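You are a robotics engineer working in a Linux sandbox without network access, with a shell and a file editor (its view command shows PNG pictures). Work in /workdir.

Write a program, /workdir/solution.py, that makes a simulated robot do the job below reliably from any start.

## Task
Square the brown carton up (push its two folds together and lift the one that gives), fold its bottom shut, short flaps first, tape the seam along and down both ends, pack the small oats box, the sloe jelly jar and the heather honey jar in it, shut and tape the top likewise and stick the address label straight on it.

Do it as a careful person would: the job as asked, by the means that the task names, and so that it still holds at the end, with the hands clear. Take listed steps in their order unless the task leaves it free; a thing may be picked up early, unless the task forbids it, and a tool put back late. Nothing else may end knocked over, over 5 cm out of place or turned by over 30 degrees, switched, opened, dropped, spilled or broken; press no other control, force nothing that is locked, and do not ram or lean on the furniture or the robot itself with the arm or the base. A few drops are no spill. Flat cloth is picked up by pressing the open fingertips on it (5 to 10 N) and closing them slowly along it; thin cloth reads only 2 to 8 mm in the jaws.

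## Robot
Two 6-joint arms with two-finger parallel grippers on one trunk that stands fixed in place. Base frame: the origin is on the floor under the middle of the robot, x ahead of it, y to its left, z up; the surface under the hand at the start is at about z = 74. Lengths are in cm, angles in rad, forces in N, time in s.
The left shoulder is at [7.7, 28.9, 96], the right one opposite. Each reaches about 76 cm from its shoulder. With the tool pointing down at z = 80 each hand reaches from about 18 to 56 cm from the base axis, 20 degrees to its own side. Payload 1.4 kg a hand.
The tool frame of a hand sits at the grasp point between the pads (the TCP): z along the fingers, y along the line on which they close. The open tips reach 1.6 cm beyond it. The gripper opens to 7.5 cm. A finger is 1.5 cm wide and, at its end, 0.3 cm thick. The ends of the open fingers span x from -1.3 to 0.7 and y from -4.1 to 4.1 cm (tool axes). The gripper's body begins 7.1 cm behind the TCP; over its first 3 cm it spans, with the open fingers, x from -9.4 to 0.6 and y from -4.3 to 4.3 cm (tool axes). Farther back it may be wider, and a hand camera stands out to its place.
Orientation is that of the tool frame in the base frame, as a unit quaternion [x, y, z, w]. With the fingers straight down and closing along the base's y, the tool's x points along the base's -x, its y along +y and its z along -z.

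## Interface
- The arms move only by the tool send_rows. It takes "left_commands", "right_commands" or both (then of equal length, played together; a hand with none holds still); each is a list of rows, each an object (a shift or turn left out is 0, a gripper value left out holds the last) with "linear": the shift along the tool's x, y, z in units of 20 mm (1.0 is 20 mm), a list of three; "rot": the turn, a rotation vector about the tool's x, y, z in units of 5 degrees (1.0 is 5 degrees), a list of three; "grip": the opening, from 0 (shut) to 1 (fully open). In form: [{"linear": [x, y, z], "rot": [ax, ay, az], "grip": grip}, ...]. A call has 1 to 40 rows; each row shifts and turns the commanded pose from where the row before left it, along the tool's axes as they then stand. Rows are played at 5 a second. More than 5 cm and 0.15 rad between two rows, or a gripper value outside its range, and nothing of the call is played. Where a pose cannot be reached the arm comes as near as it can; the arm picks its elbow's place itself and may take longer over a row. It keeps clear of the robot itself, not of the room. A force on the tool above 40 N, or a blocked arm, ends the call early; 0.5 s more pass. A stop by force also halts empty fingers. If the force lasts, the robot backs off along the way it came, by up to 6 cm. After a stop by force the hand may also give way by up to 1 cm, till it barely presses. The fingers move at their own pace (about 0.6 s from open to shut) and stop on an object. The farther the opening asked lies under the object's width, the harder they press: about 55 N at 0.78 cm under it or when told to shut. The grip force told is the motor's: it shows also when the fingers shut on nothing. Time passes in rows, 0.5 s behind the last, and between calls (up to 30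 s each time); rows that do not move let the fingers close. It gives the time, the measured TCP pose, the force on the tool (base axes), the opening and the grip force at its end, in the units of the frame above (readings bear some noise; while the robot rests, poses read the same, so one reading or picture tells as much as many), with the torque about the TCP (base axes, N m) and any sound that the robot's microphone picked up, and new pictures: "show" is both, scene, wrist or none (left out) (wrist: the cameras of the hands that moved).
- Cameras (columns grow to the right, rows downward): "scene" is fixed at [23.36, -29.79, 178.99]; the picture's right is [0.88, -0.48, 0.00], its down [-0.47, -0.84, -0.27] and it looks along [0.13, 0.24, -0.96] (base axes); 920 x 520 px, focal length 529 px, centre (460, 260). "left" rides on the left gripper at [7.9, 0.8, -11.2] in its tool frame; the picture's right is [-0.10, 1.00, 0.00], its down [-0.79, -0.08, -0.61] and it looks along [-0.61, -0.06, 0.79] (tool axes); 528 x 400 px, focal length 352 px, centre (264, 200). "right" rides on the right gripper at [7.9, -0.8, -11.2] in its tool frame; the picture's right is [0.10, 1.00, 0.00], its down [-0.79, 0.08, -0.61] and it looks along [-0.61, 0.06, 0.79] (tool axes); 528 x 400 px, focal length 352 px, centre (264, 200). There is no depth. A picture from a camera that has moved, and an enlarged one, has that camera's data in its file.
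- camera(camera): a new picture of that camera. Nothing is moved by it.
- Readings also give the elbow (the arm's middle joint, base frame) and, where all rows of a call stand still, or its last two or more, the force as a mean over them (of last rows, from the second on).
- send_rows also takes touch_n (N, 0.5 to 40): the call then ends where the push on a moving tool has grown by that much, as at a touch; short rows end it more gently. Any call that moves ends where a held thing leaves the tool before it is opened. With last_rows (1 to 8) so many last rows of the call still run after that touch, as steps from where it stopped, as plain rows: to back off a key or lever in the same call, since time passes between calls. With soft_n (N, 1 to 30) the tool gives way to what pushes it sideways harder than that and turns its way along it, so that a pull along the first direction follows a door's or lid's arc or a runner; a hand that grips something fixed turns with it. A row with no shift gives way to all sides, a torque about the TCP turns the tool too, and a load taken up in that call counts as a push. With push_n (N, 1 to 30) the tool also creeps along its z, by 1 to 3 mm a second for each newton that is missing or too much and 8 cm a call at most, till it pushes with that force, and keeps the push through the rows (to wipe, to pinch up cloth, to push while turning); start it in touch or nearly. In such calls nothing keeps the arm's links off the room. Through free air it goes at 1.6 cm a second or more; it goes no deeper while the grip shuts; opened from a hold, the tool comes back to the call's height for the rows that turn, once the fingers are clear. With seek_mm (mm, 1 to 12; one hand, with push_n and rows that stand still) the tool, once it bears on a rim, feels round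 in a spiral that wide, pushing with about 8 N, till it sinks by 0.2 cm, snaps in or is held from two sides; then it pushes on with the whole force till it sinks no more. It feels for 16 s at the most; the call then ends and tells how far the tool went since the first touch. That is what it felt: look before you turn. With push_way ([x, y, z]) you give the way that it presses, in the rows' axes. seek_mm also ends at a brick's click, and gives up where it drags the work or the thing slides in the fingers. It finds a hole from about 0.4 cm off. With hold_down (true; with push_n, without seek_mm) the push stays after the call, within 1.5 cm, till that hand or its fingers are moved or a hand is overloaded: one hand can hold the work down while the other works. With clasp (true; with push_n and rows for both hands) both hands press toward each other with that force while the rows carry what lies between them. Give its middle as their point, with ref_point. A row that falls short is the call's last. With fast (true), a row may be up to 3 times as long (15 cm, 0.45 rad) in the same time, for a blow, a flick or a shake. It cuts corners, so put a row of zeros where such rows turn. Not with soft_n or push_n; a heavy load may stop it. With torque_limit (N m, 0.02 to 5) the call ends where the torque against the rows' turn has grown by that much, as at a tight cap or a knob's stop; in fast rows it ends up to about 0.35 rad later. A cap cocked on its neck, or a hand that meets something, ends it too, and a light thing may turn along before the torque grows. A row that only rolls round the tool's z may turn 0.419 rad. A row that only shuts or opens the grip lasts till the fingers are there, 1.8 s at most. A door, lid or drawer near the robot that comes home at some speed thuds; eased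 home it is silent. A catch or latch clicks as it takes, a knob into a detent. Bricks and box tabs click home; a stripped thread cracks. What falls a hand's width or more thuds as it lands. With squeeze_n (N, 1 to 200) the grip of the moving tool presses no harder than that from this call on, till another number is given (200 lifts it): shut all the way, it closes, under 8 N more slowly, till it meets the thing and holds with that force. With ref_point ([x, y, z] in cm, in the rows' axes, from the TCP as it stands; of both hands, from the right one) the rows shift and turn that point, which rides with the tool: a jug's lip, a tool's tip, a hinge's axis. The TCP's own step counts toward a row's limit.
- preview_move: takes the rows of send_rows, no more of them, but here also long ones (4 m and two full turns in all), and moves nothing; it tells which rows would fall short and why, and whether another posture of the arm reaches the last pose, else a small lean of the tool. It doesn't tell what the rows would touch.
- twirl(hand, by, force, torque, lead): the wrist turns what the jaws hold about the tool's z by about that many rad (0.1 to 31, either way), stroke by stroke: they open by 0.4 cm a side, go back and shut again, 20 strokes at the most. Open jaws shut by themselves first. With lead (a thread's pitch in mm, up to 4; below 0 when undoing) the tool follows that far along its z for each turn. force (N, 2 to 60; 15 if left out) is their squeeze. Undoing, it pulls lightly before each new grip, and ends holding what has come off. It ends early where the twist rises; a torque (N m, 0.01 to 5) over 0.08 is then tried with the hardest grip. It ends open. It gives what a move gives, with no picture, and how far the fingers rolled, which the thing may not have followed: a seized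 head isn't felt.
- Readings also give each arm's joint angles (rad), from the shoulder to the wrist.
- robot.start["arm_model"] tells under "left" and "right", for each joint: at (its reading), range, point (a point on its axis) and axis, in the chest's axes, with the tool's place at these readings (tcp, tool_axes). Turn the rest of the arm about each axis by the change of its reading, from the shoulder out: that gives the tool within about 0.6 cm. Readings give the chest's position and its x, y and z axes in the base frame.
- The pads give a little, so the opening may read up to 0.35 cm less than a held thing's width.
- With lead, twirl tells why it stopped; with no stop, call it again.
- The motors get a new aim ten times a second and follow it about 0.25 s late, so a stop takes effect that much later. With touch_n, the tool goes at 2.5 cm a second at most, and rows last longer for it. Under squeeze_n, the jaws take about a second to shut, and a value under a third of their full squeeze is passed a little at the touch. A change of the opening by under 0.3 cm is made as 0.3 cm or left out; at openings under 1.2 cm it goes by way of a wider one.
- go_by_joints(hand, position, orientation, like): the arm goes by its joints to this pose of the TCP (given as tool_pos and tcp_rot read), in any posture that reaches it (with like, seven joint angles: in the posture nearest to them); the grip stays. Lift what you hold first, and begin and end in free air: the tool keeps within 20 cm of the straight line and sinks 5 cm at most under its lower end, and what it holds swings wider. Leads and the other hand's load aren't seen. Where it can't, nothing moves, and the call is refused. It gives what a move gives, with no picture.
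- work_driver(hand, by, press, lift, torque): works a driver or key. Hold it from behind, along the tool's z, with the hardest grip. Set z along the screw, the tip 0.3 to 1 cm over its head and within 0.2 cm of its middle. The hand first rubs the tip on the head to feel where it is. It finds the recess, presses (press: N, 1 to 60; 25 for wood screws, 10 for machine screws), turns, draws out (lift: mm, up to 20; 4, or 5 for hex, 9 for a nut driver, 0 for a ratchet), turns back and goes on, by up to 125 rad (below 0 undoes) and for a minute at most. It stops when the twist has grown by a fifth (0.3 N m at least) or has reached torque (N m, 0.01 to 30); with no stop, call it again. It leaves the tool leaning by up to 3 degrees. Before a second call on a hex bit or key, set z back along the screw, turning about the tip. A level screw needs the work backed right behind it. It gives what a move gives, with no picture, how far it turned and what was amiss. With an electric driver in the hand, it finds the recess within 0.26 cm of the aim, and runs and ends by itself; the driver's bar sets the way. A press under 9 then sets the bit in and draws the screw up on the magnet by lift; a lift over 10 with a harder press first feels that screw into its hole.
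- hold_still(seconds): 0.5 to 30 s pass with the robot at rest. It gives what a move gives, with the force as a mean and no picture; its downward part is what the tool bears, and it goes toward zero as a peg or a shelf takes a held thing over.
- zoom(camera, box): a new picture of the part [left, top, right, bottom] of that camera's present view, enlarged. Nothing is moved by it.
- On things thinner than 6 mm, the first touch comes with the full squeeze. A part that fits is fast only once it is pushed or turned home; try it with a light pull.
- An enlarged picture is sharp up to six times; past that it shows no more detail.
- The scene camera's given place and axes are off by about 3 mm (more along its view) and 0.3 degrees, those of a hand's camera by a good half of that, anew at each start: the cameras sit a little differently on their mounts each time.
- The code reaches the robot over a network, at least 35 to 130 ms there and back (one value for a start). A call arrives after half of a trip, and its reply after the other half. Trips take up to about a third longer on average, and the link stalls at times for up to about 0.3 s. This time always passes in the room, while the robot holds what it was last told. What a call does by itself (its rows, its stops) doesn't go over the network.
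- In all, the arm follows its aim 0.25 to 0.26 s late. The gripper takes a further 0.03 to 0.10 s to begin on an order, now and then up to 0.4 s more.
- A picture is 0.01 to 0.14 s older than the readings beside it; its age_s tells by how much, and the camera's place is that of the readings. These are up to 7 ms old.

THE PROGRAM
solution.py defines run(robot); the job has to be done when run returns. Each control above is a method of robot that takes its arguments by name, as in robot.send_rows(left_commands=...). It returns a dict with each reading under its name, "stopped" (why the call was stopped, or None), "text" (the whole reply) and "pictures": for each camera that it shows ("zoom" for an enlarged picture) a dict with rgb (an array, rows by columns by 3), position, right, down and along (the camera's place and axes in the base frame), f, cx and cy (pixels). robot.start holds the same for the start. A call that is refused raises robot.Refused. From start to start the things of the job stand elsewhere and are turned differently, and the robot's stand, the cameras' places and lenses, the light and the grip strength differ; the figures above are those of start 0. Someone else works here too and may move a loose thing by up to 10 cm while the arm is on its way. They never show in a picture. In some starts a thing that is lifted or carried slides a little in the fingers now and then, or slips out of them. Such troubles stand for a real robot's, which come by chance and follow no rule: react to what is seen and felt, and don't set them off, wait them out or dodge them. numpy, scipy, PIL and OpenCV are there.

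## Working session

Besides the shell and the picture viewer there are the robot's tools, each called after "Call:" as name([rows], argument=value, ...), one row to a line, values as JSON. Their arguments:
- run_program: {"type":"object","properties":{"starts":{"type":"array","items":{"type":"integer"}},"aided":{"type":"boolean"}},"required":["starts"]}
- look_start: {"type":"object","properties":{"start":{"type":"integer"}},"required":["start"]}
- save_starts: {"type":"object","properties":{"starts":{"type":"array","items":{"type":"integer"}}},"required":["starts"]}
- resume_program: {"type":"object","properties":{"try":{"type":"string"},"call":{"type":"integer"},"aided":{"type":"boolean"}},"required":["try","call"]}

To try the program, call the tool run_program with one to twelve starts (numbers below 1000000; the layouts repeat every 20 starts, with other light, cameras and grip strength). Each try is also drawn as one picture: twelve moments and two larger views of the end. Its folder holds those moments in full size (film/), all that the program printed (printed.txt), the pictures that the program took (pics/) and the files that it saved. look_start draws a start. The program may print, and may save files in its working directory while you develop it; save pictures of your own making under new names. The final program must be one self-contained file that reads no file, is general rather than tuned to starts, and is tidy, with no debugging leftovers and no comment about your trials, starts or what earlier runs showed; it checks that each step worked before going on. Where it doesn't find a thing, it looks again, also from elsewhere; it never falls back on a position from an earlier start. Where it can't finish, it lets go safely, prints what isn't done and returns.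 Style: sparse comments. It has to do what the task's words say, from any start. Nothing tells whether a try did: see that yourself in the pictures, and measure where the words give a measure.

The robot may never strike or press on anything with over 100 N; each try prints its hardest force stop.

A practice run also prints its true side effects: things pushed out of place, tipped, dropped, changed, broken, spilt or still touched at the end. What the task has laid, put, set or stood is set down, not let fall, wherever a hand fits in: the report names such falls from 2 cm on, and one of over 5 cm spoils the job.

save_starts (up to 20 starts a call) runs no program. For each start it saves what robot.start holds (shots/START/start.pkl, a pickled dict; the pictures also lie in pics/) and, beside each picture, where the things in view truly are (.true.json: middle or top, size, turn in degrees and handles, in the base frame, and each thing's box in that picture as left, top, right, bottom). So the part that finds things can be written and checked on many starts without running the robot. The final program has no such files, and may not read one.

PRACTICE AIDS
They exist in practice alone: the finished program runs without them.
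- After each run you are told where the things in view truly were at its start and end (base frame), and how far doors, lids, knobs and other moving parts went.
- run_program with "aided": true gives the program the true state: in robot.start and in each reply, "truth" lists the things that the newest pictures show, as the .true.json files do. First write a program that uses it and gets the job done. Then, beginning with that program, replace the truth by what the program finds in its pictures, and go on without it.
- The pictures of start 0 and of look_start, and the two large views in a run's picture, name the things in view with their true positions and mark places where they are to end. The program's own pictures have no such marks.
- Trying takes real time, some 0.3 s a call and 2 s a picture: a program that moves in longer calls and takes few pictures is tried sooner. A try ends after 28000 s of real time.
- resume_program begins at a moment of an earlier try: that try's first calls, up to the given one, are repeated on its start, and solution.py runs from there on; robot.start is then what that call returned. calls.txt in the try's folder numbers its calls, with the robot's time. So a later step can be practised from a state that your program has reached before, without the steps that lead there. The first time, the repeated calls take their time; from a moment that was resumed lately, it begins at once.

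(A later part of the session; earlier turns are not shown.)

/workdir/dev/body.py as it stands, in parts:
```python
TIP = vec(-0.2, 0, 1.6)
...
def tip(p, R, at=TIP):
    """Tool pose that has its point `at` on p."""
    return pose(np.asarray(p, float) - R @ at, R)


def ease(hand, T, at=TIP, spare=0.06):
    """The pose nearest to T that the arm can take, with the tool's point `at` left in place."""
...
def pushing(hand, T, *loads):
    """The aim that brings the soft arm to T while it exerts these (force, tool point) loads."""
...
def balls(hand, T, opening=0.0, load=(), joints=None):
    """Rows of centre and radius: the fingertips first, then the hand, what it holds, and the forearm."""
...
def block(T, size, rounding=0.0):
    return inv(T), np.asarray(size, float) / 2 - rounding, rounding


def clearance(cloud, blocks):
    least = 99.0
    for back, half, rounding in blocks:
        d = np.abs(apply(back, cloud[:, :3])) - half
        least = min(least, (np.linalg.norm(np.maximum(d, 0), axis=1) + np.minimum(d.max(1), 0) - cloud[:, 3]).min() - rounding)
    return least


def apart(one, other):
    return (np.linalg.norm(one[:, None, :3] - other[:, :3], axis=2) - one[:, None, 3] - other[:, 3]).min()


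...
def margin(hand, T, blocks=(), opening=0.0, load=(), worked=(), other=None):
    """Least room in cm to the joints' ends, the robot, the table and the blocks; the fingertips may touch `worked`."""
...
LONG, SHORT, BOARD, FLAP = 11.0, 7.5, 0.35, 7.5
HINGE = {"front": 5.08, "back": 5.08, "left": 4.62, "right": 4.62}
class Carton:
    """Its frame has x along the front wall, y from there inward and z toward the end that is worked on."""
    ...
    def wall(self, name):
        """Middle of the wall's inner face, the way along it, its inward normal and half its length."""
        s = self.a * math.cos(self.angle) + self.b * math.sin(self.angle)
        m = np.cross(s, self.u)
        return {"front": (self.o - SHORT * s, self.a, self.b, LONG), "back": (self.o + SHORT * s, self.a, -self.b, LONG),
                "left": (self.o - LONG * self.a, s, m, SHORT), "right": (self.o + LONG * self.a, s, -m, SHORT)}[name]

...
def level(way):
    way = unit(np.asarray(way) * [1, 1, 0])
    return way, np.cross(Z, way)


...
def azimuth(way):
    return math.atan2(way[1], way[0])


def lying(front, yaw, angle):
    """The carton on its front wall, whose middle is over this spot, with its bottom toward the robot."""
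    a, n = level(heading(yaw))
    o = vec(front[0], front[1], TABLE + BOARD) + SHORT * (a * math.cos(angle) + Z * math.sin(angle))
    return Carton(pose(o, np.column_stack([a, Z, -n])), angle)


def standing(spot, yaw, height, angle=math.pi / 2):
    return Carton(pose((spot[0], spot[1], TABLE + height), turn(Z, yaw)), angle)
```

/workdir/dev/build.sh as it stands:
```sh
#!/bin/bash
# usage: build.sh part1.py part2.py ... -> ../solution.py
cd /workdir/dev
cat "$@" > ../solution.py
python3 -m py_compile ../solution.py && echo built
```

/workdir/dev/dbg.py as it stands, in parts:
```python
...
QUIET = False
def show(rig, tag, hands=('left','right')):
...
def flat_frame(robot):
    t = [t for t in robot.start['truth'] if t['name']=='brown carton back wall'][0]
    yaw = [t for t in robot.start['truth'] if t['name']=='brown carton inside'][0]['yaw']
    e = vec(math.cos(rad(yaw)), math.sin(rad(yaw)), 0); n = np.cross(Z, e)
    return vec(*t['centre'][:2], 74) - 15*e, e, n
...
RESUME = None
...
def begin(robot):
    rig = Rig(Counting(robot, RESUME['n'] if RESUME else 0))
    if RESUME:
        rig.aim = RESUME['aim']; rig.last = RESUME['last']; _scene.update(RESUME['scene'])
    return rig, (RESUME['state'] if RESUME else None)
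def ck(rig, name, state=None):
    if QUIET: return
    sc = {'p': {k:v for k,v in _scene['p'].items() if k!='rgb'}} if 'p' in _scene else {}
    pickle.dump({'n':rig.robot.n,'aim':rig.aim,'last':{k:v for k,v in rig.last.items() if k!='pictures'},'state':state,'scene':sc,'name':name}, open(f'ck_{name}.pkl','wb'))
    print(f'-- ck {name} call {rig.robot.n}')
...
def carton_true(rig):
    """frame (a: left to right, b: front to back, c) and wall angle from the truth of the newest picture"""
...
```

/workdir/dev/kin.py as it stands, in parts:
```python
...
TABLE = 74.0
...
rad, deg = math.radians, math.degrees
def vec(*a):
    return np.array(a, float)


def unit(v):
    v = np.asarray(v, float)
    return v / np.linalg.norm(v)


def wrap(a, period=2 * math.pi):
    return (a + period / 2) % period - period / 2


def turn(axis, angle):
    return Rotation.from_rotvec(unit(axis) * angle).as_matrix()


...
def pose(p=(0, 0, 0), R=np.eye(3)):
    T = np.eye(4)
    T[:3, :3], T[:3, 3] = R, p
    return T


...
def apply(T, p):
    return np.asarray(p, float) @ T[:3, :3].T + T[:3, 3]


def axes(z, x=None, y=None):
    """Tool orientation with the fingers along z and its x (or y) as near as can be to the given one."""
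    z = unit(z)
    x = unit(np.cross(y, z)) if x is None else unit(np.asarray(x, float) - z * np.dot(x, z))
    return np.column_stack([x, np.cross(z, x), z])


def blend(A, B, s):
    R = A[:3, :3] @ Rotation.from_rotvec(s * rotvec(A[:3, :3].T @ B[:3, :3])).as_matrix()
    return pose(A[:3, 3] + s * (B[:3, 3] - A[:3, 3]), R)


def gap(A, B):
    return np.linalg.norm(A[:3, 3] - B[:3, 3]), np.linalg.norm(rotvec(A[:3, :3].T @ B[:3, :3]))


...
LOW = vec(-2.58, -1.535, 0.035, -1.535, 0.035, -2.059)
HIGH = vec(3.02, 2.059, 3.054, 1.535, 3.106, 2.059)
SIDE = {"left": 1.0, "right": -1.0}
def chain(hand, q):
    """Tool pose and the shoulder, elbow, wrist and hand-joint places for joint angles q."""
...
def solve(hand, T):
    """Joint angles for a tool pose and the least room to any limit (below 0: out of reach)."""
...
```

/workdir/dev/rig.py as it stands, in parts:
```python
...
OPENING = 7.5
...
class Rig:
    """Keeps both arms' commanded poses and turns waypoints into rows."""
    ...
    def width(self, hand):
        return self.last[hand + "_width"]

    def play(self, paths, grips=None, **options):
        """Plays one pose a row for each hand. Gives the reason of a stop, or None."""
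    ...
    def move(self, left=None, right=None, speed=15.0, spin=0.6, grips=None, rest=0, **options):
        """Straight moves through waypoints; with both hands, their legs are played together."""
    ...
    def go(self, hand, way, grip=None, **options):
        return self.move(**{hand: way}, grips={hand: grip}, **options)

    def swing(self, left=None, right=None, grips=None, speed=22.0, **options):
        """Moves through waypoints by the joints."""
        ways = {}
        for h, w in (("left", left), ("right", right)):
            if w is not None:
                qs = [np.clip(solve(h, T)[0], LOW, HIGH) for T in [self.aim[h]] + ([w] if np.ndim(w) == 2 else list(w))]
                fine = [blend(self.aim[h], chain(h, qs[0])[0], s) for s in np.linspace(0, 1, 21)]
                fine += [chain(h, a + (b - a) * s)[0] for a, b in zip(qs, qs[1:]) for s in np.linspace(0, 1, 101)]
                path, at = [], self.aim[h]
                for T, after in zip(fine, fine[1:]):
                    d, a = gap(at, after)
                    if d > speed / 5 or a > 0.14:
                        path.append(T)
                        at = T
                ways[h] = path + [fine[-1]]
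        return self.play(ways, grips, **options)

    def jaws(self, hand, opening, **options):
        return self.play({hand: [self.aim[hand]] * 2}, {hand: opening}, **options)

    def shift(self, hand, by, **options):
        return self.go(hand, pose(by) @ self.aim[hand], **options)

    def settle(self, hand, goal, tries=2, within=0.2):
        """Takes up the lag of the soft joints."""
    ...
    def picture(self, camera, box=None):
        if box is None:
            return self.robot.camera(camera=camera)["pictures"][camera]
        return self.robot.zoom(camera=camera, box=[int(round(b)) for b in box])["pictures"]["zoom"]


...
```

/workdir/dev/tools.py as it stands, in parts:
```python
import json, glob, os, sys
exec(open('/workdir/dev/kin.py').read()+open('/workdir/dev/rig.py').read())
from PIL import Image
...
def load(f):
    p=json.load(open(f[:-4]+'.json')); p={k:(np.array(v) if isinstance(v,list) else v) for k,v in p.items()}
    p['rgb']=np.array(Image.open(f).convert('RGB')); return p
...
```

```bash
cd /workdir/dev; cat > job.py <<'E'


# ---------------------------------------------------------------- getting about

OTHER = {"left": "right", "right": "left"}
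ASIDE = {"left": chain("left", vec(-0.15, -0.3, 1.75, 1.3, 1.3, -1.45))[0], "right": chain("right", vec(-0.55, -0.3, 1.75, 1.25, 1.6, -1.55))[0]}


def joint_path(hand, way, step=3.0):
    qs = [np.clip(solve(hand, T)[0], LOW, HIGH) for T in way]
    path = [chain(hand, qs[0])[0]]
    for a, b in zip(qs, qs[1:]):
        n = max(1, math.ceil(np.abs(b - a) @ (30, 30, 22, 14, 10, 7) / step))
        path += [chain(hand, a + (b - a) * (i + 1) / n)[0] for i in range(n)]
    return path


def backed(T, by, up=0.0):
    return pose(T[:3, 3] - by * T[:3, 2] + up * Z, T[:3, :3])


class Mover(Rig):
    """Finds ways for the hands round what stands on the table."""

    def __init__(self, robot):
        super().__init__(robot)
        self.things, self.carton = {}, None
        self.load = {h: () for h in SIDE}

    def around(self, *skip):
        return [b for name, parts in self.things.items() if name not in skip for b in parts]

    def cloud(self, hand, T=None):
        return balls(hand, self.aim[hand] if T is None else T, self.width(hand), self.load[hand])

    def route(self, hand, goal, opening, other):
        start, blocks = self.aim[hand], self.around() + (self.carton.blocks() if self.carton else [])
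        room = lambda T: margin(hand, T, blocks, opening, self.load[hand], other=other)
        ends = room(start), room(goal)

        def lack(way, worst):
            most = -9.0
            for T in joint_path(hand, [start] + way)[1:-1]:
                far = [gap(T, E)[0] + 6 * gap(T, E)[1] for E in (start, goal)]
                most = max(most, min(2.0, *(e - 0.3 + 0.25 * d for e, d in zip(ends, far))) - room(T))
                if most >= worst:
                    break
            return most

        def ways():
            yield [goal]
            off = lambda T, back, up: ease(hand, backed(T, back, up), spare=0.1)
            steps = (3, 3), (0, 6), (7, 0), (6, 8), (0, 14), (8, 18)
            for one, two in sorted(((p, q) for p in steps for q in steps), key=lambda pq: sum(pq[0] + pq[1])):
                yield [off(start, *one), off(goal, *two), goal]
            luck = np.random.default_rng(0)
            for _ in range(120):
                q = (solve(hand, start)[0] + solve(hand, goal)[0]) / 2 + luck.normal(0, 0.4, 6) - vec(0.1, 0.3, 0, 0, 0, 0)
                one, two = (steps[i] for i in luck.integers(0, 4, 2))
                yield [off(start, *one), chain(hand, np.clip(q, LOW + 0.15, HIGH - 0.15))[0], off(goal, *two), goal]
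        best = 99.0, None
        for way in ways():
            short = lack(way, best[0])
            if short < best[0]:
                best = short, way
            if short <= 0:
                break
        return best

    def travel(self, left=None, right=None, grips=None, speed=24.0):
        """Takes one hand or both through free air."""
        goals = {h: T for h, T in (("left", left), ("right", right)) if T is not None}
        grips = grips or {}
        wide = {h: max(self.width(h), grips.get(h) or 0) for h in goals}
        plans = []
        for order in [list(goals), list(goals)[::-1]][:len(goals)]:
            at, plan = dict(self.aim), {}
            for h in order:
                plan[h] = self.route(h, goals[h], wide[h], self.cloud(OTHER[h], at[OTHER[h]]))
                at[h] = goals[h]
            plans.append((max(short for short, _ in plan.values()), {h: way for h, (_, way) in plan.items()}))
            if plans[-1][0] <= 0:
                break
        short, ways = min(plans, key=lambda p: p[0])
        if short > 0: print('   ! tight way', round(short,1), list(goals))
        paths = {h: self.by_joints(h, way, speed) for h, way in ways.items()}
        together = len(paths) == 2 and all(
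            apart(*(self.cloud(h, p[min(i, len(p) - 1)]) for h, p in paths.items())) > 3 for i in range(max(map(len, paths.values()))))
        for part in [paths] if together else [{h: p} for h, p in paths.items()]:
            stop = self.play(part, grips)
            if stop:
                return stop
        return None
E
python3 - <<'E'
s=open('/workdir/dev/rig.py').read()
a=s.index('    def swing('); b=s.index('    def jaws(')
s=s[:a]+'''    def by_joints(self, hand, way, speed):
        """Rows that follow the joints' straight way through the waypoints."""
        qs = [np.clip(solve(hand, T)[0], LOW, HIGH) for T in [self.aim[hand]] + list(way)]
        fine = [blend(self.aim[hand], chain(hand, qs[0])[0], s) for s in np.linspace(0, 1, 21)]
        fine += [chain(hand, a + (b - a) * s)[0] for a, b in zip(qs, qs[1:]) for s in np.linspace(0, 1, 101)]
        path, at = [], self.aim[hand]
        for T, after in zip(fine, fine[1:]):
            d, a = gap(at, after)
            if d > speed / 5 or a > 0.14:
                path.append(T)
                at = T
        return path + [fine[-1]]

    def swing(self, left=None, right=None, grips=None, speed=22.0):
        ways = {h: [w] if np.ndim(w) == 2 else w for h, w in (("left", left), ("right", right)) if w is not None}
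        return self.play({h: self.by_joints(h, w, speed) for h, w in ways.items()}, grips)

'''+s[b:]
open('/workdir/dev/rig.py','w').write(s)
s=open('/workdir/dev/dbg.py').read()
s=s.replace("rig = Rig(Counting","rig = Job(Counting")
s=s.replace("_scene.update(RESUME['scene'])","_scene.update(RESUME['scene']); rig.__dict__.update(thaw(RESUME.get('mem',{})))")
s=s.replace("'name':name}","'name':name,'mem':freeze({k:v for k,v in rig.__dict__.items() if k not in ('robot','last','aim','_truth')})}")
s+='''
def freeze(x):
    if isinstance(x, Carton): return ('CARTON', x.T, x.angle, x.flaps, x.lower)
    if isinstance(x, dict): return {k:freeze(v) for k,v in x.items() if k!='rgb'}
    return x
def thaw(x):
    if isinstance(x, tuple) and len(x)==5 and isinstance(x[0],str) and x[0]=='CARTON': return Carton(*x[1:])
    if isinstance(x, dict): return {k:thaw(v) for k,v in x.items()}
    return x
def true_things(rig):
    for t in (rig.robot.start.get('truth') or []) + (getattr(rig,'_truth',None) or []):
        n = t['name']
        if n in ('small oats box','label feeder') or n.endswith('jar'):
            rig.things[n] = [block(pose(t['centre'], turn(Z,rad(t['yaw']))), t['size'], 2.4 if n.endswith('jar') else 0)]
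        elif n == 'address label': rig.things[n] = [block(pose(t['centre'], turn(Z,rad(t['yaw']))), t['size'])]
        elif n == 'carton leaflet':
            rig.things[n] = [block(pose(t['centre'], turn(Z,rad(t['yaw'])))@pose((0,-3.8,0),turn(X,rad(-20))), (42,2,28.2))]
        elif n == 'red tape gun' and t['tilt'] < 3 and t['centre'][2] < 77.5:
            G = pose(t['handles'][0], turn(Z,rad(t['yaw']))); rig.gun = G
            rig.things['gun'] = [block(G,(12,3.2,2.4)), block(G@pose((12.4,2.6,0)),(10.7,10.7,5.8),2.5), block(G@pose((20,-2,0)),(9,6,5.8))]
def true_carton(rig, guess, end='B'):
    rig.picture('scene')
    if QUIET: return guess
    o,a,b,c,th,fl = carton_true(rig); true_things(rig)
    names = dict(f='front',k='back',l='left',r='right')
    if end == 'B':
        T = pose(o, np.column_stack([a,b,-c]))
        return Carton(T, th, {n:rad(fl.get(k+'B',deg(guess.flaps[n]))) for k,n in names.items()}, {n:rad(fl.get(k+'T',deg(guess.lower[n]))) for k,n in names.items()})
    T = pose(o, np.column_stack([a,-b,c])); names.update(f='back',k='front')
    return Carton(T, math.pi-th, {n:rad(fl.get(k+'T',deg(guess.flaps[n]))) for k,n in names.items()}, {n:rad(fl.get(k+'B',deg(guess.lower[n]))) for k,n in names.items()})
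'''
open('/workdir/dev/dbg.py','w').write(s)
E
cat > s_open.py <<'E'


# ---------------------------------------------------------------- squaring the carton up

def pick(hand, variants, blocks, enough=2.0, **how):
    """Of (cost, poses, ...) variants, the one with the best of room and cost, after its room."""
    best = -99.0, -99.0, variants[0]
    for variant in sorted(variants, key=lambda v: v[0]):
        room = enough
        for T in variant[1]:
            if room - variant[0] <= best[0]:
                break
            room = min(room, margin(hand, T, blocks, **how))
        if room - variant[0] > best[0]:
            best = room - variant[0], room, variant
    return best[1:]


def folds(flat):
    e, n = level(flat.a)
    front = flat.wall("front")[0] * [1, 1, 0] + TABLE * Z
    return front - LONG * e, front + (LONG + 2 * SHORT) * e, e, n


def swung(P, e, angle):
    """The right hand's pose once the fold that it pushes at P has swung up to this angle."""
    rise = lambda a: 2 * SHORT * (e * math.cos(rad(a)) + Z * math.sin(rad(a)))
    return tip(apply(P, TIP) + rise(angle) - rise(2), turn(np.cross(Z, e), rad(min(angle / 2, 30))) @ P[:3, :3])


def opening_hands(flat, blocks, lean=0.05):
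    A, C, e, n = folds(flat)
    lefts, rights = [], []
    for k in (0, 0.35, -0.35):
        for s in (-1, 1):
            R = axes(-Z + 0.93 * e + k * n, x=s * n)
            at = [tip(A - d * e + 0.3 * Z, R) for d in (1.3, 3.5)]
            lefts.append((abs(k), at + [backed(at[0], 0, 6), tip(A + 7 * e + 4.5 * Z, turn(n, -0.3) @ R)]))
    for k in (0.1, 0.35, -0.15):
        for s in (-1, 1):
            P = tip(C + 3.2 * e + 0.3 * Z, axes(-Z + lean * e + k * n, x=s * n))
            rights.append((abs(k - 0.1), [P, swung(P, e, 55), pose(-4 * e) @ swung(P, e, 108), tip(C - 9 * e + 4 * Z, turn(n, 0.5) @ P[:3, :3])]))
    return pick("left", lefts, blocks), pick("right", rights, blocks)


def raising(carton, goal, tilt, roll, slant):
    """Poses and openings of the right hand as it takes the upper bottom flap and stands the carton up."""
    a, n = level(carton.a)
    edge = carton.wall("back")[0] + (HINGE["back"] + FLAP) * carton.u + BOARD / 2 * Z - 2 * a
    length, high = 2 * (HINGE["back"] + FLAP), edge[2] - TABLE
    start = edge + length * n - high * Z
    end = start if goal is None else goal.wall("front")[0] * [1, 1, 0] + TABLE * Z + (start - carton.wall("front")[0]) @ a * goal.a
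    spin = 0 if goal is None else wrap(azimuth(goal.a) - azimuth(a))

    def grasp(s, up, pitch, opening, deep=4.0, off=0.0, lift=0.0):
        a, n = level(turn(Z, s * spin) @ carton.a)
        up, pitch = rad(up), rad(pitch)
        at = start + s * (end - start) + (high * math.sin(up) - length * math.cos(up)) * n + (length * math.sin(up) + high * math.cos(up) + lift) * Z
        z, over = n * math.cos(pitch) - Z * math.sin(pitch), n * math.sin(pitch) + Z * math.cos(pitch)
        return tip(at + deep * z + (opening / 2 - off) * over, axes(z - math.tan(rad(slant)) * a, y=roll * over))
    openings = [min(OPENING, 4 * math.tan(rad(tilt * k)) + 0.9) for k in (1, 0.75, 0.5, 0.25, 0)]
    reach = [grasp(0, 0, tilt, OPENING, deep, 2.3) for deep in (-2.5, 1)]
    scoop = [grasp(0, tilt * k / 4, tilt, w) for k, w in enumerate(openings)]
    lift = [grasp(0.5, 62, 62, 0, lift=0.7), grasp(1, 76, 74, 0, lift=0.7), grasp(1, 90, 82, 0)]
    return reach, scoop, openings, lift, grasp(1, 90, 66, 0, -2.5, lift=1)


def raising_hand(carton, goal, blocks):
    variants = []
    for tilt in (45, 55):
        for roll in (1, -1):
            for slant in (0, 20, -20):
                plan = raising(carton, goal, tilt, roll, slant)
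                variants.append(((tilt - 45) / 30 + abs(slant) / 60, plan[0] + plan[1][::4] + plan[3], plan))
    return pick("right", variants, blocks, opening=6.0)


class Opener(Mover):
    def flat_spot(self, flat, blocks):
        """Where the flat carton leaves the hands room to open it and stand it up."""
        here = folds(flat)[0] + LONG * flat.a
        spots = [(0.0, flat)]
        for x in np.arange(30, 58, 2.5):
            for y in np.arange(-30, 1, 2.5):
                for yaw in np.radians(np.arange(-108, -53, 9)):
                    cost = 0.4 + math.hypot(x - here[0], y - here[1]) / 40 + abs(wrap(yaw - azimuth(flat.a)))
                    spots.append((cost, lying((x, y), yaw, rad(2))))
        best = -99.0, flat
        for cost, spot in sorted(spots, key=lambda s: s[0]):
            room, need = 2.0, best[0] + cost
            if room <= need:
                break
            A, C, e, n = folds(spot)
            sheet = vec(*[(*(A + s * e + t * n + Z), 0.2) for s in np.linspace(0, 37, 9) for t in (-12.6, 0, 12.6)])
            room = min(room, clearance(sheet, blocks) + 0.5, sheet[:, 0].min() - self.edge + 5)
            if room > need:
                room = min(room, *(r for r, _ in opening_hands(spot, blocks)))
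            if room > need:
                room = min(room, raising_hand(lying(A + 9 * e, azimuth(e), rad(42)), None, blocks)[0] + 0.5)
            if room > need:
                best = room - cost, spot, room
        return best[1:]

    def drag(self, goal):
        (A, _, e, _), (A2, _, e2, _) = folds(self.carton), folds(goal)
        spin = wrap(azimuth(e2) - azimuth(e))

        def at(hand, s, along, lean, up):
            way, n = level(turn(Z, s * spin) @ e)
            middle = A + 18 * e + s * (A2 + 18 * e2 - A - 18 * e)
            return ease(hand, tip(middle + along * way + up * Z, axes(-Z + lean * way + 0.1 * n, x=-n)))
        paths = {}
        for h, along, lean in (("left", -11, 0.35), ("right", 11, -0.1)):
            variants = [(abs(d) / 10, [at(h, s, along + d * SIDE[h], lean, 1) for s in np.linspace(0, 1, 5)]) for d in (0, 3, -3)]
            paths[h] = pick(h, variants, self.around())[1][1]
        self.travel(**{h: backed(p[0], 0, 4) for h, p in paths.items()}, grips={"left": 0, "right": 0})
        self.move(**{h: [backed(p[0], 0, 1), pushing(h, p[0], -6 * Z)] for h, p in paths.items()}, speed=8)
        pull = {h: 2.5 * (p[-1] - p[0])[:3, 3] / max(2, gap(p[0], p[-1])[0]) for h, p in paths.items()}
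        self.move(**{h: [pushing(h, T, pull[h] - 6 * Z) for T in p] for h, p in paths.items()}, speed=7)
        self.move(**{h: [pushing(h, self.at(h), -2 * Z), ease(h, backed(self.at(h), 0, 5))] for h in SIDE}, speed=8)

    def push_open(self, lean):
        A, C, e, n = folds(self.carton)
        (_, (_, left)), (_, (_, right)) = opening_hands(self.carton, self.around(), lean)
        L, R = left[0], right[0]
        self.travel(left=backed(L, 0, 5), right=backed(R, 0, 5), grips={"left": 0, "right": 0})
        self.move(left=[backed(L, 0, 0.8), pushing("left", L, -7 * Z)], right=[backed(R, 0, 0.8), pushing("right", R, -5 * Z)], speed=8)
        L, top = self.at("left"), apply(self.at("right"), TIP)[2]
        R = tip(C + 3.2 * e + (top - TABLE + 0.25) * Z, R[:3, :3])
        self.go("right", backed(R, 0, 0.2), speed=4)
        self.settle("right", R, within=0.15)
        self.shift("right", -5 * e, speed=4)
        self.move(left=pushing("left", L, 8 * e - 7 * Z), right=pushing("right", self.at("right"), -8 * e), speed=6)
        R = self.at("right")

        def press(steps, speed):
            line = lambda a: unit(2 * LONG * e + 2 * SHORT * (e * math.cos(rad(a)) + Z * math.sin(rad(a))))
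            return self.move(left=[pushing("left", L, F * e - 7 * Z) for a, F in steps], speed=speed,
                             right=[pushing("right", swung(R, e, a), -F * line(a)) for a, F in steps])
        press([(9, 12), (9, 28)], 6)
        show(self, 'pressed'); print(apply(self.at('right'),TIP)-apply(R,TIP))
        press([(14, 14), (25, 9), (45, 5), (68, 4), (90, 3), (108, 3)], 8)
        self.look()
        P = self.at("right")
        self.move(left=[backed(L, 1, 1.5), backed(L, 5, 4)], right=[ease("right", pose(d * e + up * Z) @ P) for d, up in ((7, 1.5), (18, 1))], speed=10)

    def stand_up(self, goal):
        room, (_, _, (reach, scoop, openings, lift, away)) = raising_hand(self.carton, goal, self.around()); print('stand room', room, _)
        self.travel(right=reach[0], grips={"right": OPENING})
        self.go("right", [reach[1], scoop[0]], speed=8); self.look()
        path = [blend(A, B, s) for A, B in zip(scoop, scoop[1:]) for s in (0.25, 0.5, 0.75, 1)]
        self.play({"right": path}, {"right": np.interp(np.arange(1, 17) / 4, range(5), openings)}); self.look()
        self.jaws("right", 0, squeeze_n=25); show(self,'pinch',('right',)); self.look()
        self.go("right", lift[:2], speed=10); self.look()
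        self.go("right", lift[2], speed=5); show(self,'down',('right',)); self.look()
        self.jaws("right", 4)
        self.go("right", ease("right", away))
E
cat > e15.py <<'E'

class Job(Opener):
    end = 'B'
    def look(self, guess=None):
        self.carton = true_carton(self, guess or self.carton, self.end)
        return self.carton
def run(robot):
    rig, st = begin(robot)
    if not RESUME:
        c,e,n = flat_frame(robot); rig.edge = 20; true_things(rig)
        rig.carton = lying(c, azimuth(e), rad(2))
        rig.travel(**ASIDE, grips={'left':0,'right':0}); rig.look()
        for k in range(2):
            spot, room = rig.flat_spot(rig.carton, rig.around()); print('spot', spot.wall('front')[0], deg(azimuth(spot.a)), room)
            if spot is rig.carton: break
            rig.drag(spot); rig.look(spot)
        ck(rig,'flat')
        c = rig.carton.wall('front')[0]
        rig.push_open(0.05); rig.look(lying(c,azimuth(rig.carton.a),rad(42))); ck(rig,'lying')
        if rig.carton.angle < 0.4: return
        goal = standing((42,-16),rad(-80),12.6,rad(55))
        rig.stand_up(goal); rig.look(goal); ck(rig,'stand')
E
./build.sh kin.py rig.py body.py job.py s_open.py dbg.py e15.py; time python3 mock.py 7;  time python3 mock.py 18
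```

```text
built
spot [ 35.   -22.5   74.35] -108.0 -0.06410641684930063
spot [ 35.   -22.5   74.35] -108.0 -0.06410641684930063
[-0.54 12.57  5.71]
stand room -1.3900843502850737 [array([[ -0.31,  -0.78,   0.55,  19.04],
       [ -0.95,   0.25,  -0.18, -27.14],
       [  0.  ,  -0.57,  -0.82,  88.75],
       [  0.  ,   0.  ,   0.  ,   1.  ]]), array([[ -0.31,  -0.78,   0.55,  20.95],
       [ -0.95,   0.25,  -0.18, -27.76],
       [  0.  ,  -0.57,  -0.82,  85.89],
       [  0.  ,   0.  ,   0.  ,   1.  ]]), array([[ -0.31,  -0.78,   0.55,  24.03],
       [ -0.95,   0.25,  -0.18, -28.76],
       [  0.  ,  -0.57,  -0.82,  84.49],
       [  0.  ,   0.  ,   0.  ,   1.  ]]), array([[ -0.31,  -0.78,   0.55,  40.24],
       [ -0.95,   0.25,  -0.18, -34.03],
       [  0.  ,  -0.57,  -0.82,  98.96],
       [  0.  ,   0.  ,   0.  ,   1.  ]]), array([[ -0.07,  -0.88,   0.47,  39.09],
       [ -1.  ,   0.06,  -0.03, -28.57],
       [  0.  ,  -0.47,  -0.88,  99.75],
       [  0.  ,   0.  ,   0.  ,   1.  ]]), array([[  0.17,  -0.95,   0.27,  41.58],
       [ -0.98,  -0.17,   0.05, -21.2 ],
       [  0.  ,  -0.28,  -0.96,  99.36],
       [  0.  ,   0.  ,   0.  ,   1.  ]]), array([[  0.17,  -0.98,   0.14,  47.56],
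       [ -0.98,  -0.17,   0.02, -20.14],
       [  0.  ,  -0.14,  -0.99,  96.78],
       [  0.  ,   0.  ,   0.  ,   1.  ]])]
mock time 48 calls 32
spot [ 32.5  -15.    74.35] -90.0 0.07299780582962168
spot [ 32.5  -15.    74.35] -90.0 0.07299780582962168
[-4.56 12.13  5.73]
stand room -0.3152139519048476 [array([[  0.  ,  -0.82,   0.57,  18.76],
       [ -1.  ,  -0.  ,   0.  , -24.35],
       [  0.  ,  -0.57,  -0.82,  88.75],
       [  0.  ,   0.  ,   0.  ,   1.  ]]), array([[  0.  ,  -0.82,   0.57,  20.76],
       [ -1.  ,  -0.  ,   0.  , -24.35],
       [  0.  ,  -0.57,  -0.82,  85.89],
       [  0.  ,   0.  ,   0.  ,   1.  ]]), array([[  0.  ,  -0.82,   0.57,  24.  ],
       [ -1.  ,  -0.  ,   0.  , -24.35],
       [  0.  ,  -0.57,  -0.82,  84.49],
       [  0.  ,   0.  ,   0.  ,   1.  ]]), array([[  0.  ,  -0.82,   0.57,  41.05],
       [ -1.  ,  -0.  ,   0.  , -24.35],
       [  0.  ,  -0.57,  -0.82,  98.96],
       [  0.  ,   0.  ,   0.  ,   1.  ]]), array([[  0.09,  -0.88,   0.47,  39.6 ],
       [ -1.  ,  -0.08,   0.04, -23.31],
       [  0.  ,  -0.47,  -0.88,  99.75],
       [  0.  ,   0.  ,   0.  ,   1.  ]]), array([[  0.17,  -0.95,   0.27,  41.58],
       [ -0.98,  -0.17,   0.05, -21.2 ],
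       [  0.  ,  -0.28,  -0.96,  99.36],
       [  0.  ,   0.  ,   0.  ,   1.  ]]), array([[  0.17,  -0.98,   0.14,  47.56],
       [ -0.98,  -0.17,   0.02, -20.14],
       [  0.  ,  -0.14,  -0.99,  96.78],
       [  0.  ,   0.  ,   0.  ,   1.  ]])]
mock time 47 calls 32
real	0m23.525s
user	0m23.110s
sys	0m0.106s

real	0m22.491s
user	0m22.044s
sys	0m0.088s
```

```bash
cd /workdir/dev; sed -i "s/; print('stand room', room, _)/; print('stand room', room)/" s_open.py; cat > /tmp/t.py <<'E'
exec(''.join(open('/workdir/dev/'+f).read() for f in 'kin.py rig.py body.py job.py s_open.py'.split()))
np.set_printoptions(precision=1,suppress=True,linewidth=200)
for yaw in (-105,-90,-70):
  print('yaw',yaw)
  for x in (32,38,44,50):
    s=''
    for y in (-26,-18,-10,-2):
        f=lying((x,y),rad(yaw),rad(2)); l,r=opening_hands(f,[]); A,C,e,n=folds(f)
        st=raising_hand(lying(A+9*e,azimuth(e),rad(42)),None,[])
        s+='| %4.1f %4.1f %4.1f '%(l[0],r[0],st[0])
    print(x,s)
f=lying((40,-14),rad(-80),rad(2)); l,r=opening_hands(f,[])
for h,v in (('left',l),('right',r),('right',raising_hand(lying((40,-12),rad(-80),rad(42)),None,[]))):
    print(h,v[1][0],[(round(margin(h,T),1),round(30*solve(h,T)[1],1)) for T in v[1][1]])
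E
python3 /tmp/t.py | sed 's/np.float64//g'
```

```text
yaw -105
32 |  2.0  2.0 -2.4 |  2.0  2.0 -2.6 |  2.0  2.0 -0.9 |  2.0  2.0 -1.1 
38 |  2.0  2.0 -7.6 |  2.0  2.0 -1.3 |  2.0  2.0 -4.3 |  2.0  2.0 -7.4 
44 |  2.0  2.0 -22.9 |  2.0  2.0 -16.2 |  2.0  2.0 -12.6 |  2.0  2.0 -14.5 
50 | -7.2  2.0 -38.7 |  2.0  2.0 -32.5 |  2.0  2.0 -29.3 |  2.0  2.0 -29.0 
yaw -90
32 |  2.0  2.0 -0.6 |  2.0  2.0 -1.4 |  2.0  2.0 -0.4 |  2.0  2.0 -5.3 
38 |  2.0  2.0 -14.2 |  2.0  2.0 -13.5 |  2.0  2.0 -11.8 |  2.0  2.0 -13.4 
44 |  2.0  2.0 -30.5 |  2.0  2.0 -30.0 |  2.0  2.0 -28.4 |  2.0  2.0 -29.9 
50 |  2.0  2.0 -47.1 |  2.0  1.8 -46.7 |  2.0  2.0 -45.3 |  2.0  2.0 -46.7 
yaw -70
32 |  1.0  2.0  0.2 |  1.0  2.0 -4.1 |  0.9  2.0 -12.3 |  0.4  2.0 -17.5 
38 |  2.0  2.0 -10.3 |  2.0  2.0 -18.7 |  2.0  2.0 -27.8 |  2.0  2.0 -33.5 
44 |  2.0 -7.6 -26.1 |  2.0  2.0 -33.9 |  2.0  2.0 -43.3 |  2.0  2.0 -49.9 
50 |  2.0 -16.0 -42.3 |  2.0 -12.0 -49.5 |  2.0 -4.5 -58.9 |  2.0 -0.2 -66.6 
left 0 [((3.0), (29.4)), ((3.0), (28.7)), ((9.0), (29.4)), ((6.1), (26.0))]
right 0.0 [((4.8), (27.2)), ((8.5), (8.5)), ((13.5), (16.7)), ((7.8), (19.9))]
right 0.0 [((1.4), (1.9)), ((0.7), (0.7)), ((2.0), (2.0)), ((15.8), (15.8)), ((15.7), (15.7)), (-4.3, -4.3), (-26.7, -26.7)]
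```

```bash
cd /workdir/dev; sed -i "s/rad(42)),None,\[\])/rad(42)),standing((40,-16),rad(-80),12.6,rad(55)),[])/; s/s+='| %4.1f %4.1f %4.1f '%(l\[0\],r\[0\],st\[0\])/s+='| %4.1f %4.1f %4.1f c%.1f'%(l[0],r[0],st[0],st[1][0])/; s/(32,38,44,50)/(32,35,38,44,50)/" /tmp/t.py; python3 /tmp/t.py | sed 's/np.float64//g'
```

```text
yaw -105
32 |  2.0  2.0 -2.4 c0.3|  2.0  2.0 -1.3 c0.7|  2.0  2.0 -0.9 c0.3|  2.0  2.0 -0.9 c0.3
35 |  2.0  2.0  0.2 c0.3|  2.0  2.0  0.3 c0.7|  2.0  2.0  0.2 c0.3|  2.0  2.0  0.2 c0.3
38 |  2.0  2.0  1.8 c0.3|  2.0  2.0  2.0 c0.7|  2.0  2.0  1.8 c0.3|  2.0  2.0  1.8 c0.3
44 |  2.0  2.0  2.0 c0.0|  2.0  2.0  2.0 c0.0|  2.0  2.0  2.0 c0.0|  2.0  2.0  2.0 c0.0
50 | -7.2  2.0  2.0 c0.0|  2.0  2.0  2.0 c0.0|  2.0  2.0  2.0 c0.0|  2.0  2.0  2.0 c0.0
yaw -90
32 |  2.0  2.0 -0.6 c0.3|  2.0  2.0 -0.6 c0.3|  2.0  2.0 -0.6 c0.3|  2.0  2.0 -0.6 c0.3
35 |  2.0  2.0  0.8 c0.3|  2.0  2.0  0.8 c0.3|  2.0  2.0  0.8 c0.3|  2.0  2.0  0.8 c0.3
38 |  2.0  2.0  2.0 c0.3|  2.0  2.0  2.0 c0.3|  2.0  2.0  2.0 c0.3|  2.0  2.0  2.0 c0.3
44 |  2.0  2.0  2.0 c0.0|  2.0  2.0  2.0 c0.0|  2.0  2.0  2.0 c0.0|  2.0  2.0  2.0 c0.0
50 |  2.0  2.0  2.0 c0.0|  2.0  1.8  2.0 c0.0|  2.0  2.0  2.0 c0.0|  2.0  2.0  2.0 c0.0
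yaw -70
32 |  1.0  2.0  1.0 c0.7|  1.0  2.0  1.3 c0.3|  0.9  2.0  1.2 c0.3|  0.4  2.0  1.3 c0.3
35 |  2.0  2.0  1.9 c0.3|  2.0  2.0  2.0 c0.3|  2.0  2.0  2.0 c0.3|  2.0  2.0  1.8 c0.0
38 |  2.0  2.0  2.0 c0.0|  2.0  2.0  2.0 c0.0|  2.0  2.0  1.8 c0.0|  2.0  2.0  2.0 c0.0
44 |  2.0 -7.6  2.0 c0.0|  2.0  2.0  2.0 c0.0|  2.0  2.0  2.0 c0.0|  2.0  2.0  2.0 c0.0
50 |  2.0 -16.0  2.0 c0.0|  2.0 -12.0  2.0 c0.0|  2.0 -4.5  2.0 c0.0|  2.0 -0.2  2.0 c0.0
left 0 [((3.0), (29.4)), ((3.0), (28.7)), ((9.0), (29.4)), ((6.1), (26.0))]
right 0.0 [((4.8), (27.2)), ((8.5), (8.5)), ((13.5), (16.7)), ((7.8), (19.9))]
right 0.0 [((3.1), (3.5)), ((2.4), (2.5)), ((3.4), (3.8)), ((16.0), (19.6)), ((17.5), (20.7)), ((14.1), (14.1)), ((9.6), (9.6))]
```

```bash
cd /workdir/dev; python3 - <<'E'
s=open('s_open.py').read()
s=s.replace("rad(42)), None, blocks)[0] + 0.5)","rad(42)), standing((40, -16), rad(-80), 12.6, rad(55)), blocks)[0] + 0.5)")
open('s_open.py','w').write(s)
E
./build.sh kin.py rig.py body.py job.py s_open.py dbg.py e15.py; time python3 mock.py 7
```

```text
built
spot [ 37.5  -27.5   74.35] -108.0 2.0
spot [ 37.5  -27.5   74.35] -108.0 2.0
[-0.59 13.86  5.77]
stand room 1.2957044992119529
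mock time 48 calls 32
real	0m1.610s
user	0m1.633s
sys	0m0.060s
```

Call:
run_program(starts=[7], aided=true)

```text
start 7: the program ran to its end; ended at 67 s after 38 calls; force stops 0; side effects: none; picture: runs/035_start7/film.png
truly, at the start (base frame, cm): brown carton middle [38.3, -16.7, 74.2], turned -110.0 degrees; small oats box middle [46.3, 27.3, 75.8], turned 80.0 degrees; brown carton inside top [34.1, -15.2, 81.8], turned -110.0 degrees; sloe jelly jar middle [28.2, 15.1, 77.1], turned -118.0 degrees; heather honey jar middle [23.0, 27.1, 77.1], turned 69.0 degrees; address label middle [45.1, 9.6, 81.5], turned -124.0 degrees; brown carton left bottom flap middle [31.5, -10.5, 74.8], turned to 0.0 degrees (shut 90.0, open 0.0); brown carton front bottom flap middle [29.9, -13.7, 74.2], turned to 0.0 degrees (shut 90.0, open 0.0); brown carton left wall middle [39.5, -13.4, 74.8], turned to 2.0 degrees (shut 90.0, open 0.0); label feeder middle [47.3, 8.1, 77.7], turned -124.0 degrees; brown carton back bottom flap middle [24.8, -27.8, 75.1], turned to 0.0 degrees (shut 90.0, open 0.0); brown carton back wall middle [33.2, -30.8, 75.1], turned to 178.0 degrees (shut 90.0, open 0.0); brown carton left top flap middle [47.5, -16.3, 74.8], turned to 0.0 degrees (shut 90.0, open 0.0); brown carton front top flap middle [46.6, -19.7, 74.2], turned to 0.0 degrees (shut 90.0, open 0.0); brown carton back top flap middle [41.6, -33.8, 75.1], turned to 0.0 degrees (shut 90.0, open 0.0)
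truly, at the end (base frame, cm): brown carton middle [42.3, -9.0, 87.0], turned -81.0 degrees; small oats box middle [46.3, 27.3, 75.8], turned 80.0 degrees; brown carton inside top [50.0, -7.8, 91.2], turned -81.0 degrees; sloe jelly jar middle [28.2, 15.1, 77.1], turned -118.0 degrees; heather honey jar middle [23.0, 27.1, 77.1], turned 69.0 degrees; address label middle [45.1, 9.6, 81.5], turned -124.0 degrees; brown carton right bottom flap middle [49.6, -25.2, 95.3], turned to -0.7 degrees (shut 90.0, open 0.0); brown carton back bottom flap middle [53.6, -19.4, 95.5], turned to 1.1 degrees (shut 90.0, open 0.0); brown carton front bottom flap middle [42.6, -9.0, 95.8], turned to 0.8 degrees (shut 90.0, open 0.0); brown carton front top flap middle [42.1, -9.0, 78.1], turned to 1.5 degrees (shut 90.0, open 0.0); brown carton left top flap middle [46.1, -3.2, 78.3], turned to -0.9 degrees (shut 90.0, open 0.0); brown carton left wall middle [46.3, -3.2, 86.8], turned to 37.1 degrees (shut 90.0, open 0.0); brown carton right wall middle [49.4, -25.2, 86.8], turned to 37.1 degrees (shut 90.0, open 0.0); label feeder middle [47.3, 8.1, 77.7], turned -124.0 degrees; brown carton left bottom flap middle [46.5, -3.2, 95.3], turned to 0.9 degrees (shut 90.0, open 0.0); brown carton back wall middle [53.4, -19.4, 86.6], turned to 142.9 degrees (shut 90.0, open 0.0)
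truly, parts that move: brown carton left bottom flap turns from 90 (shut) to 0 (open) degrees: 0 at the start, 0 to 2.7 on the way, 0.9 at the end; brown carton front bottom flap turns from 90 (shut) to 0 (open) degrees: 0 at the start, 0 to 0.9 on the way, 0.8 at the end; brown carton left wall turns from 90 (shut) to 0 (open) degrees: 2 at the start, 2 to 99.6 on the way, 37.1 at the end; brown carton back bottom flap turns from 90 (shut) to 0 (open) degrees: 0 at the start, -3.5 to 8.3 on the way, 1.1 at the end; brown carton back wall turns from 90 (shut) to 0 (open) degrees: 178 at the start, 80.4 to 178 on the way, 142.9 at the end; brown carton left top flap turns from 90 (shut) to 0 (open) degrees: 0 at the start, -0.9 to 3 on the way, -0.9 at the end; brown carton front top flap turns from 90 (shut) to 0 (open) degrees: 0 at the start, 0 to 3.6 on the way, 1.5 at the end; brown carton back top flap turns from 90 (shut) to 0 (open) degrees: 0 at the start, 0 to 0.3 on the way, 0.3 at the end
   carton o[ 35.7 -23.7  74.7] yaw-110 c[ 0.94 -0.34  0.  ] th2.0 cost0.00 kB=0 kT=0
spot [ 35.   -15.    74.35] -81.0 1.9085812769959505
   carton o[ 35.5 -22.7  74.6] yaw-83 c[ 0.99  0.13 -0.  ] th2.0 cost0.01 fB=0 kB=0 lB=0 fT=0 kT=0 lT=0
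spot [ 35.   -15.    74.35] -81.0 1.9085812769959505
   carton o[ 35.5 -22.7  74.6] yaw-83 c[ 0.99  0.13 -0.  ] th2.0 cost0.01 fB=0 kB=0 lB=0 fT=0 kT=0 lT=0
-- ck flat call 12
[40.4] pressed | l [31.7 -1.5 75.2] e[  1.9  11.4 -11. ] r33.2 F[-4 26  4] w0.00 | r [ 36.2 -37.6  77.1] e[  7.8 -12.4  -1.9] r35.4 F[  1 -25   2] w0.00
[-0.94  1.08  1.59]
   carton o[ 35.2 -10.7  83. ] yaw-80 c[ 0.98  0.18 -0.05] th99.6 cost0.02 fB=0 kB=-0 lB=3 rB=-0 fT=2 kT=0 lT=3 rT=0
   carton o[ 36.  -17.6  79.2] yaw-76 c[ 0.97  0.24 -0.  ] th40.1 cost0.02 fB=1 kB=0 lB=1 rB=-0 fT=1 lT=1
-- ck lying call 24
stand room 1.7763413218355364
   carton o[ 36.  -17.6  79.2] yaw-76 c[ 0.97  0.24 -0.  ] th40.1 cost0.02 fB=1 kB=0 lB=1 fT=1 kT=0 lT=1
   carton o[ 46.8 -14.9  87. ] yaw-69 c[ 0.62  0.24 -0.75] th42.5 cost0.01 fB=1 kB=-0 lB=1 rB=-0 fT=1 lT=1
[60.2] pinch | r [ 45.  -19.3  98.8] e[ 0.1 -0.2  0. ] r0.9 F[ 0 -1  1] w0.31
   carton o[ 46.7 -15.1  87.2] yaw-73 c[ 0.57  0.19 -0.8 ] th42.8 cost0.02 fB=1 kB=2 lB=1 rB=-0 fT=4 lT=-1
   carton o[ 41.4 -16.4  87.5] yaw-78 c[ 0.41  0.14 -0.9 ] th34.9 cost0.01 fB=1 kB=-4 lB=1 rB=-0 fT=3 lT=-1
[64.4] down | r [ 47.9 -20.4  98.7] e[ 0.7 -0.2  1.9] r4.1 F[-4  0  4] w0.31
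   carton o[ 45.4 -16.   87.2] yaw-79 c[ 0.1   0.08 -0.99] th30.6 cost0.02 fB=1 kB=8 lB=1 rB=-5 fT=3 lT=-1
   carton o[ 47.5 -14.3  86.7] yaw-81 c[-0.01 -0.   -1.  ] th37.2 cost0.02 fB=1 kB=1 lB=1 rB=-1 fT=2 kT=0 lT=-1
-- ck stand call 38
```

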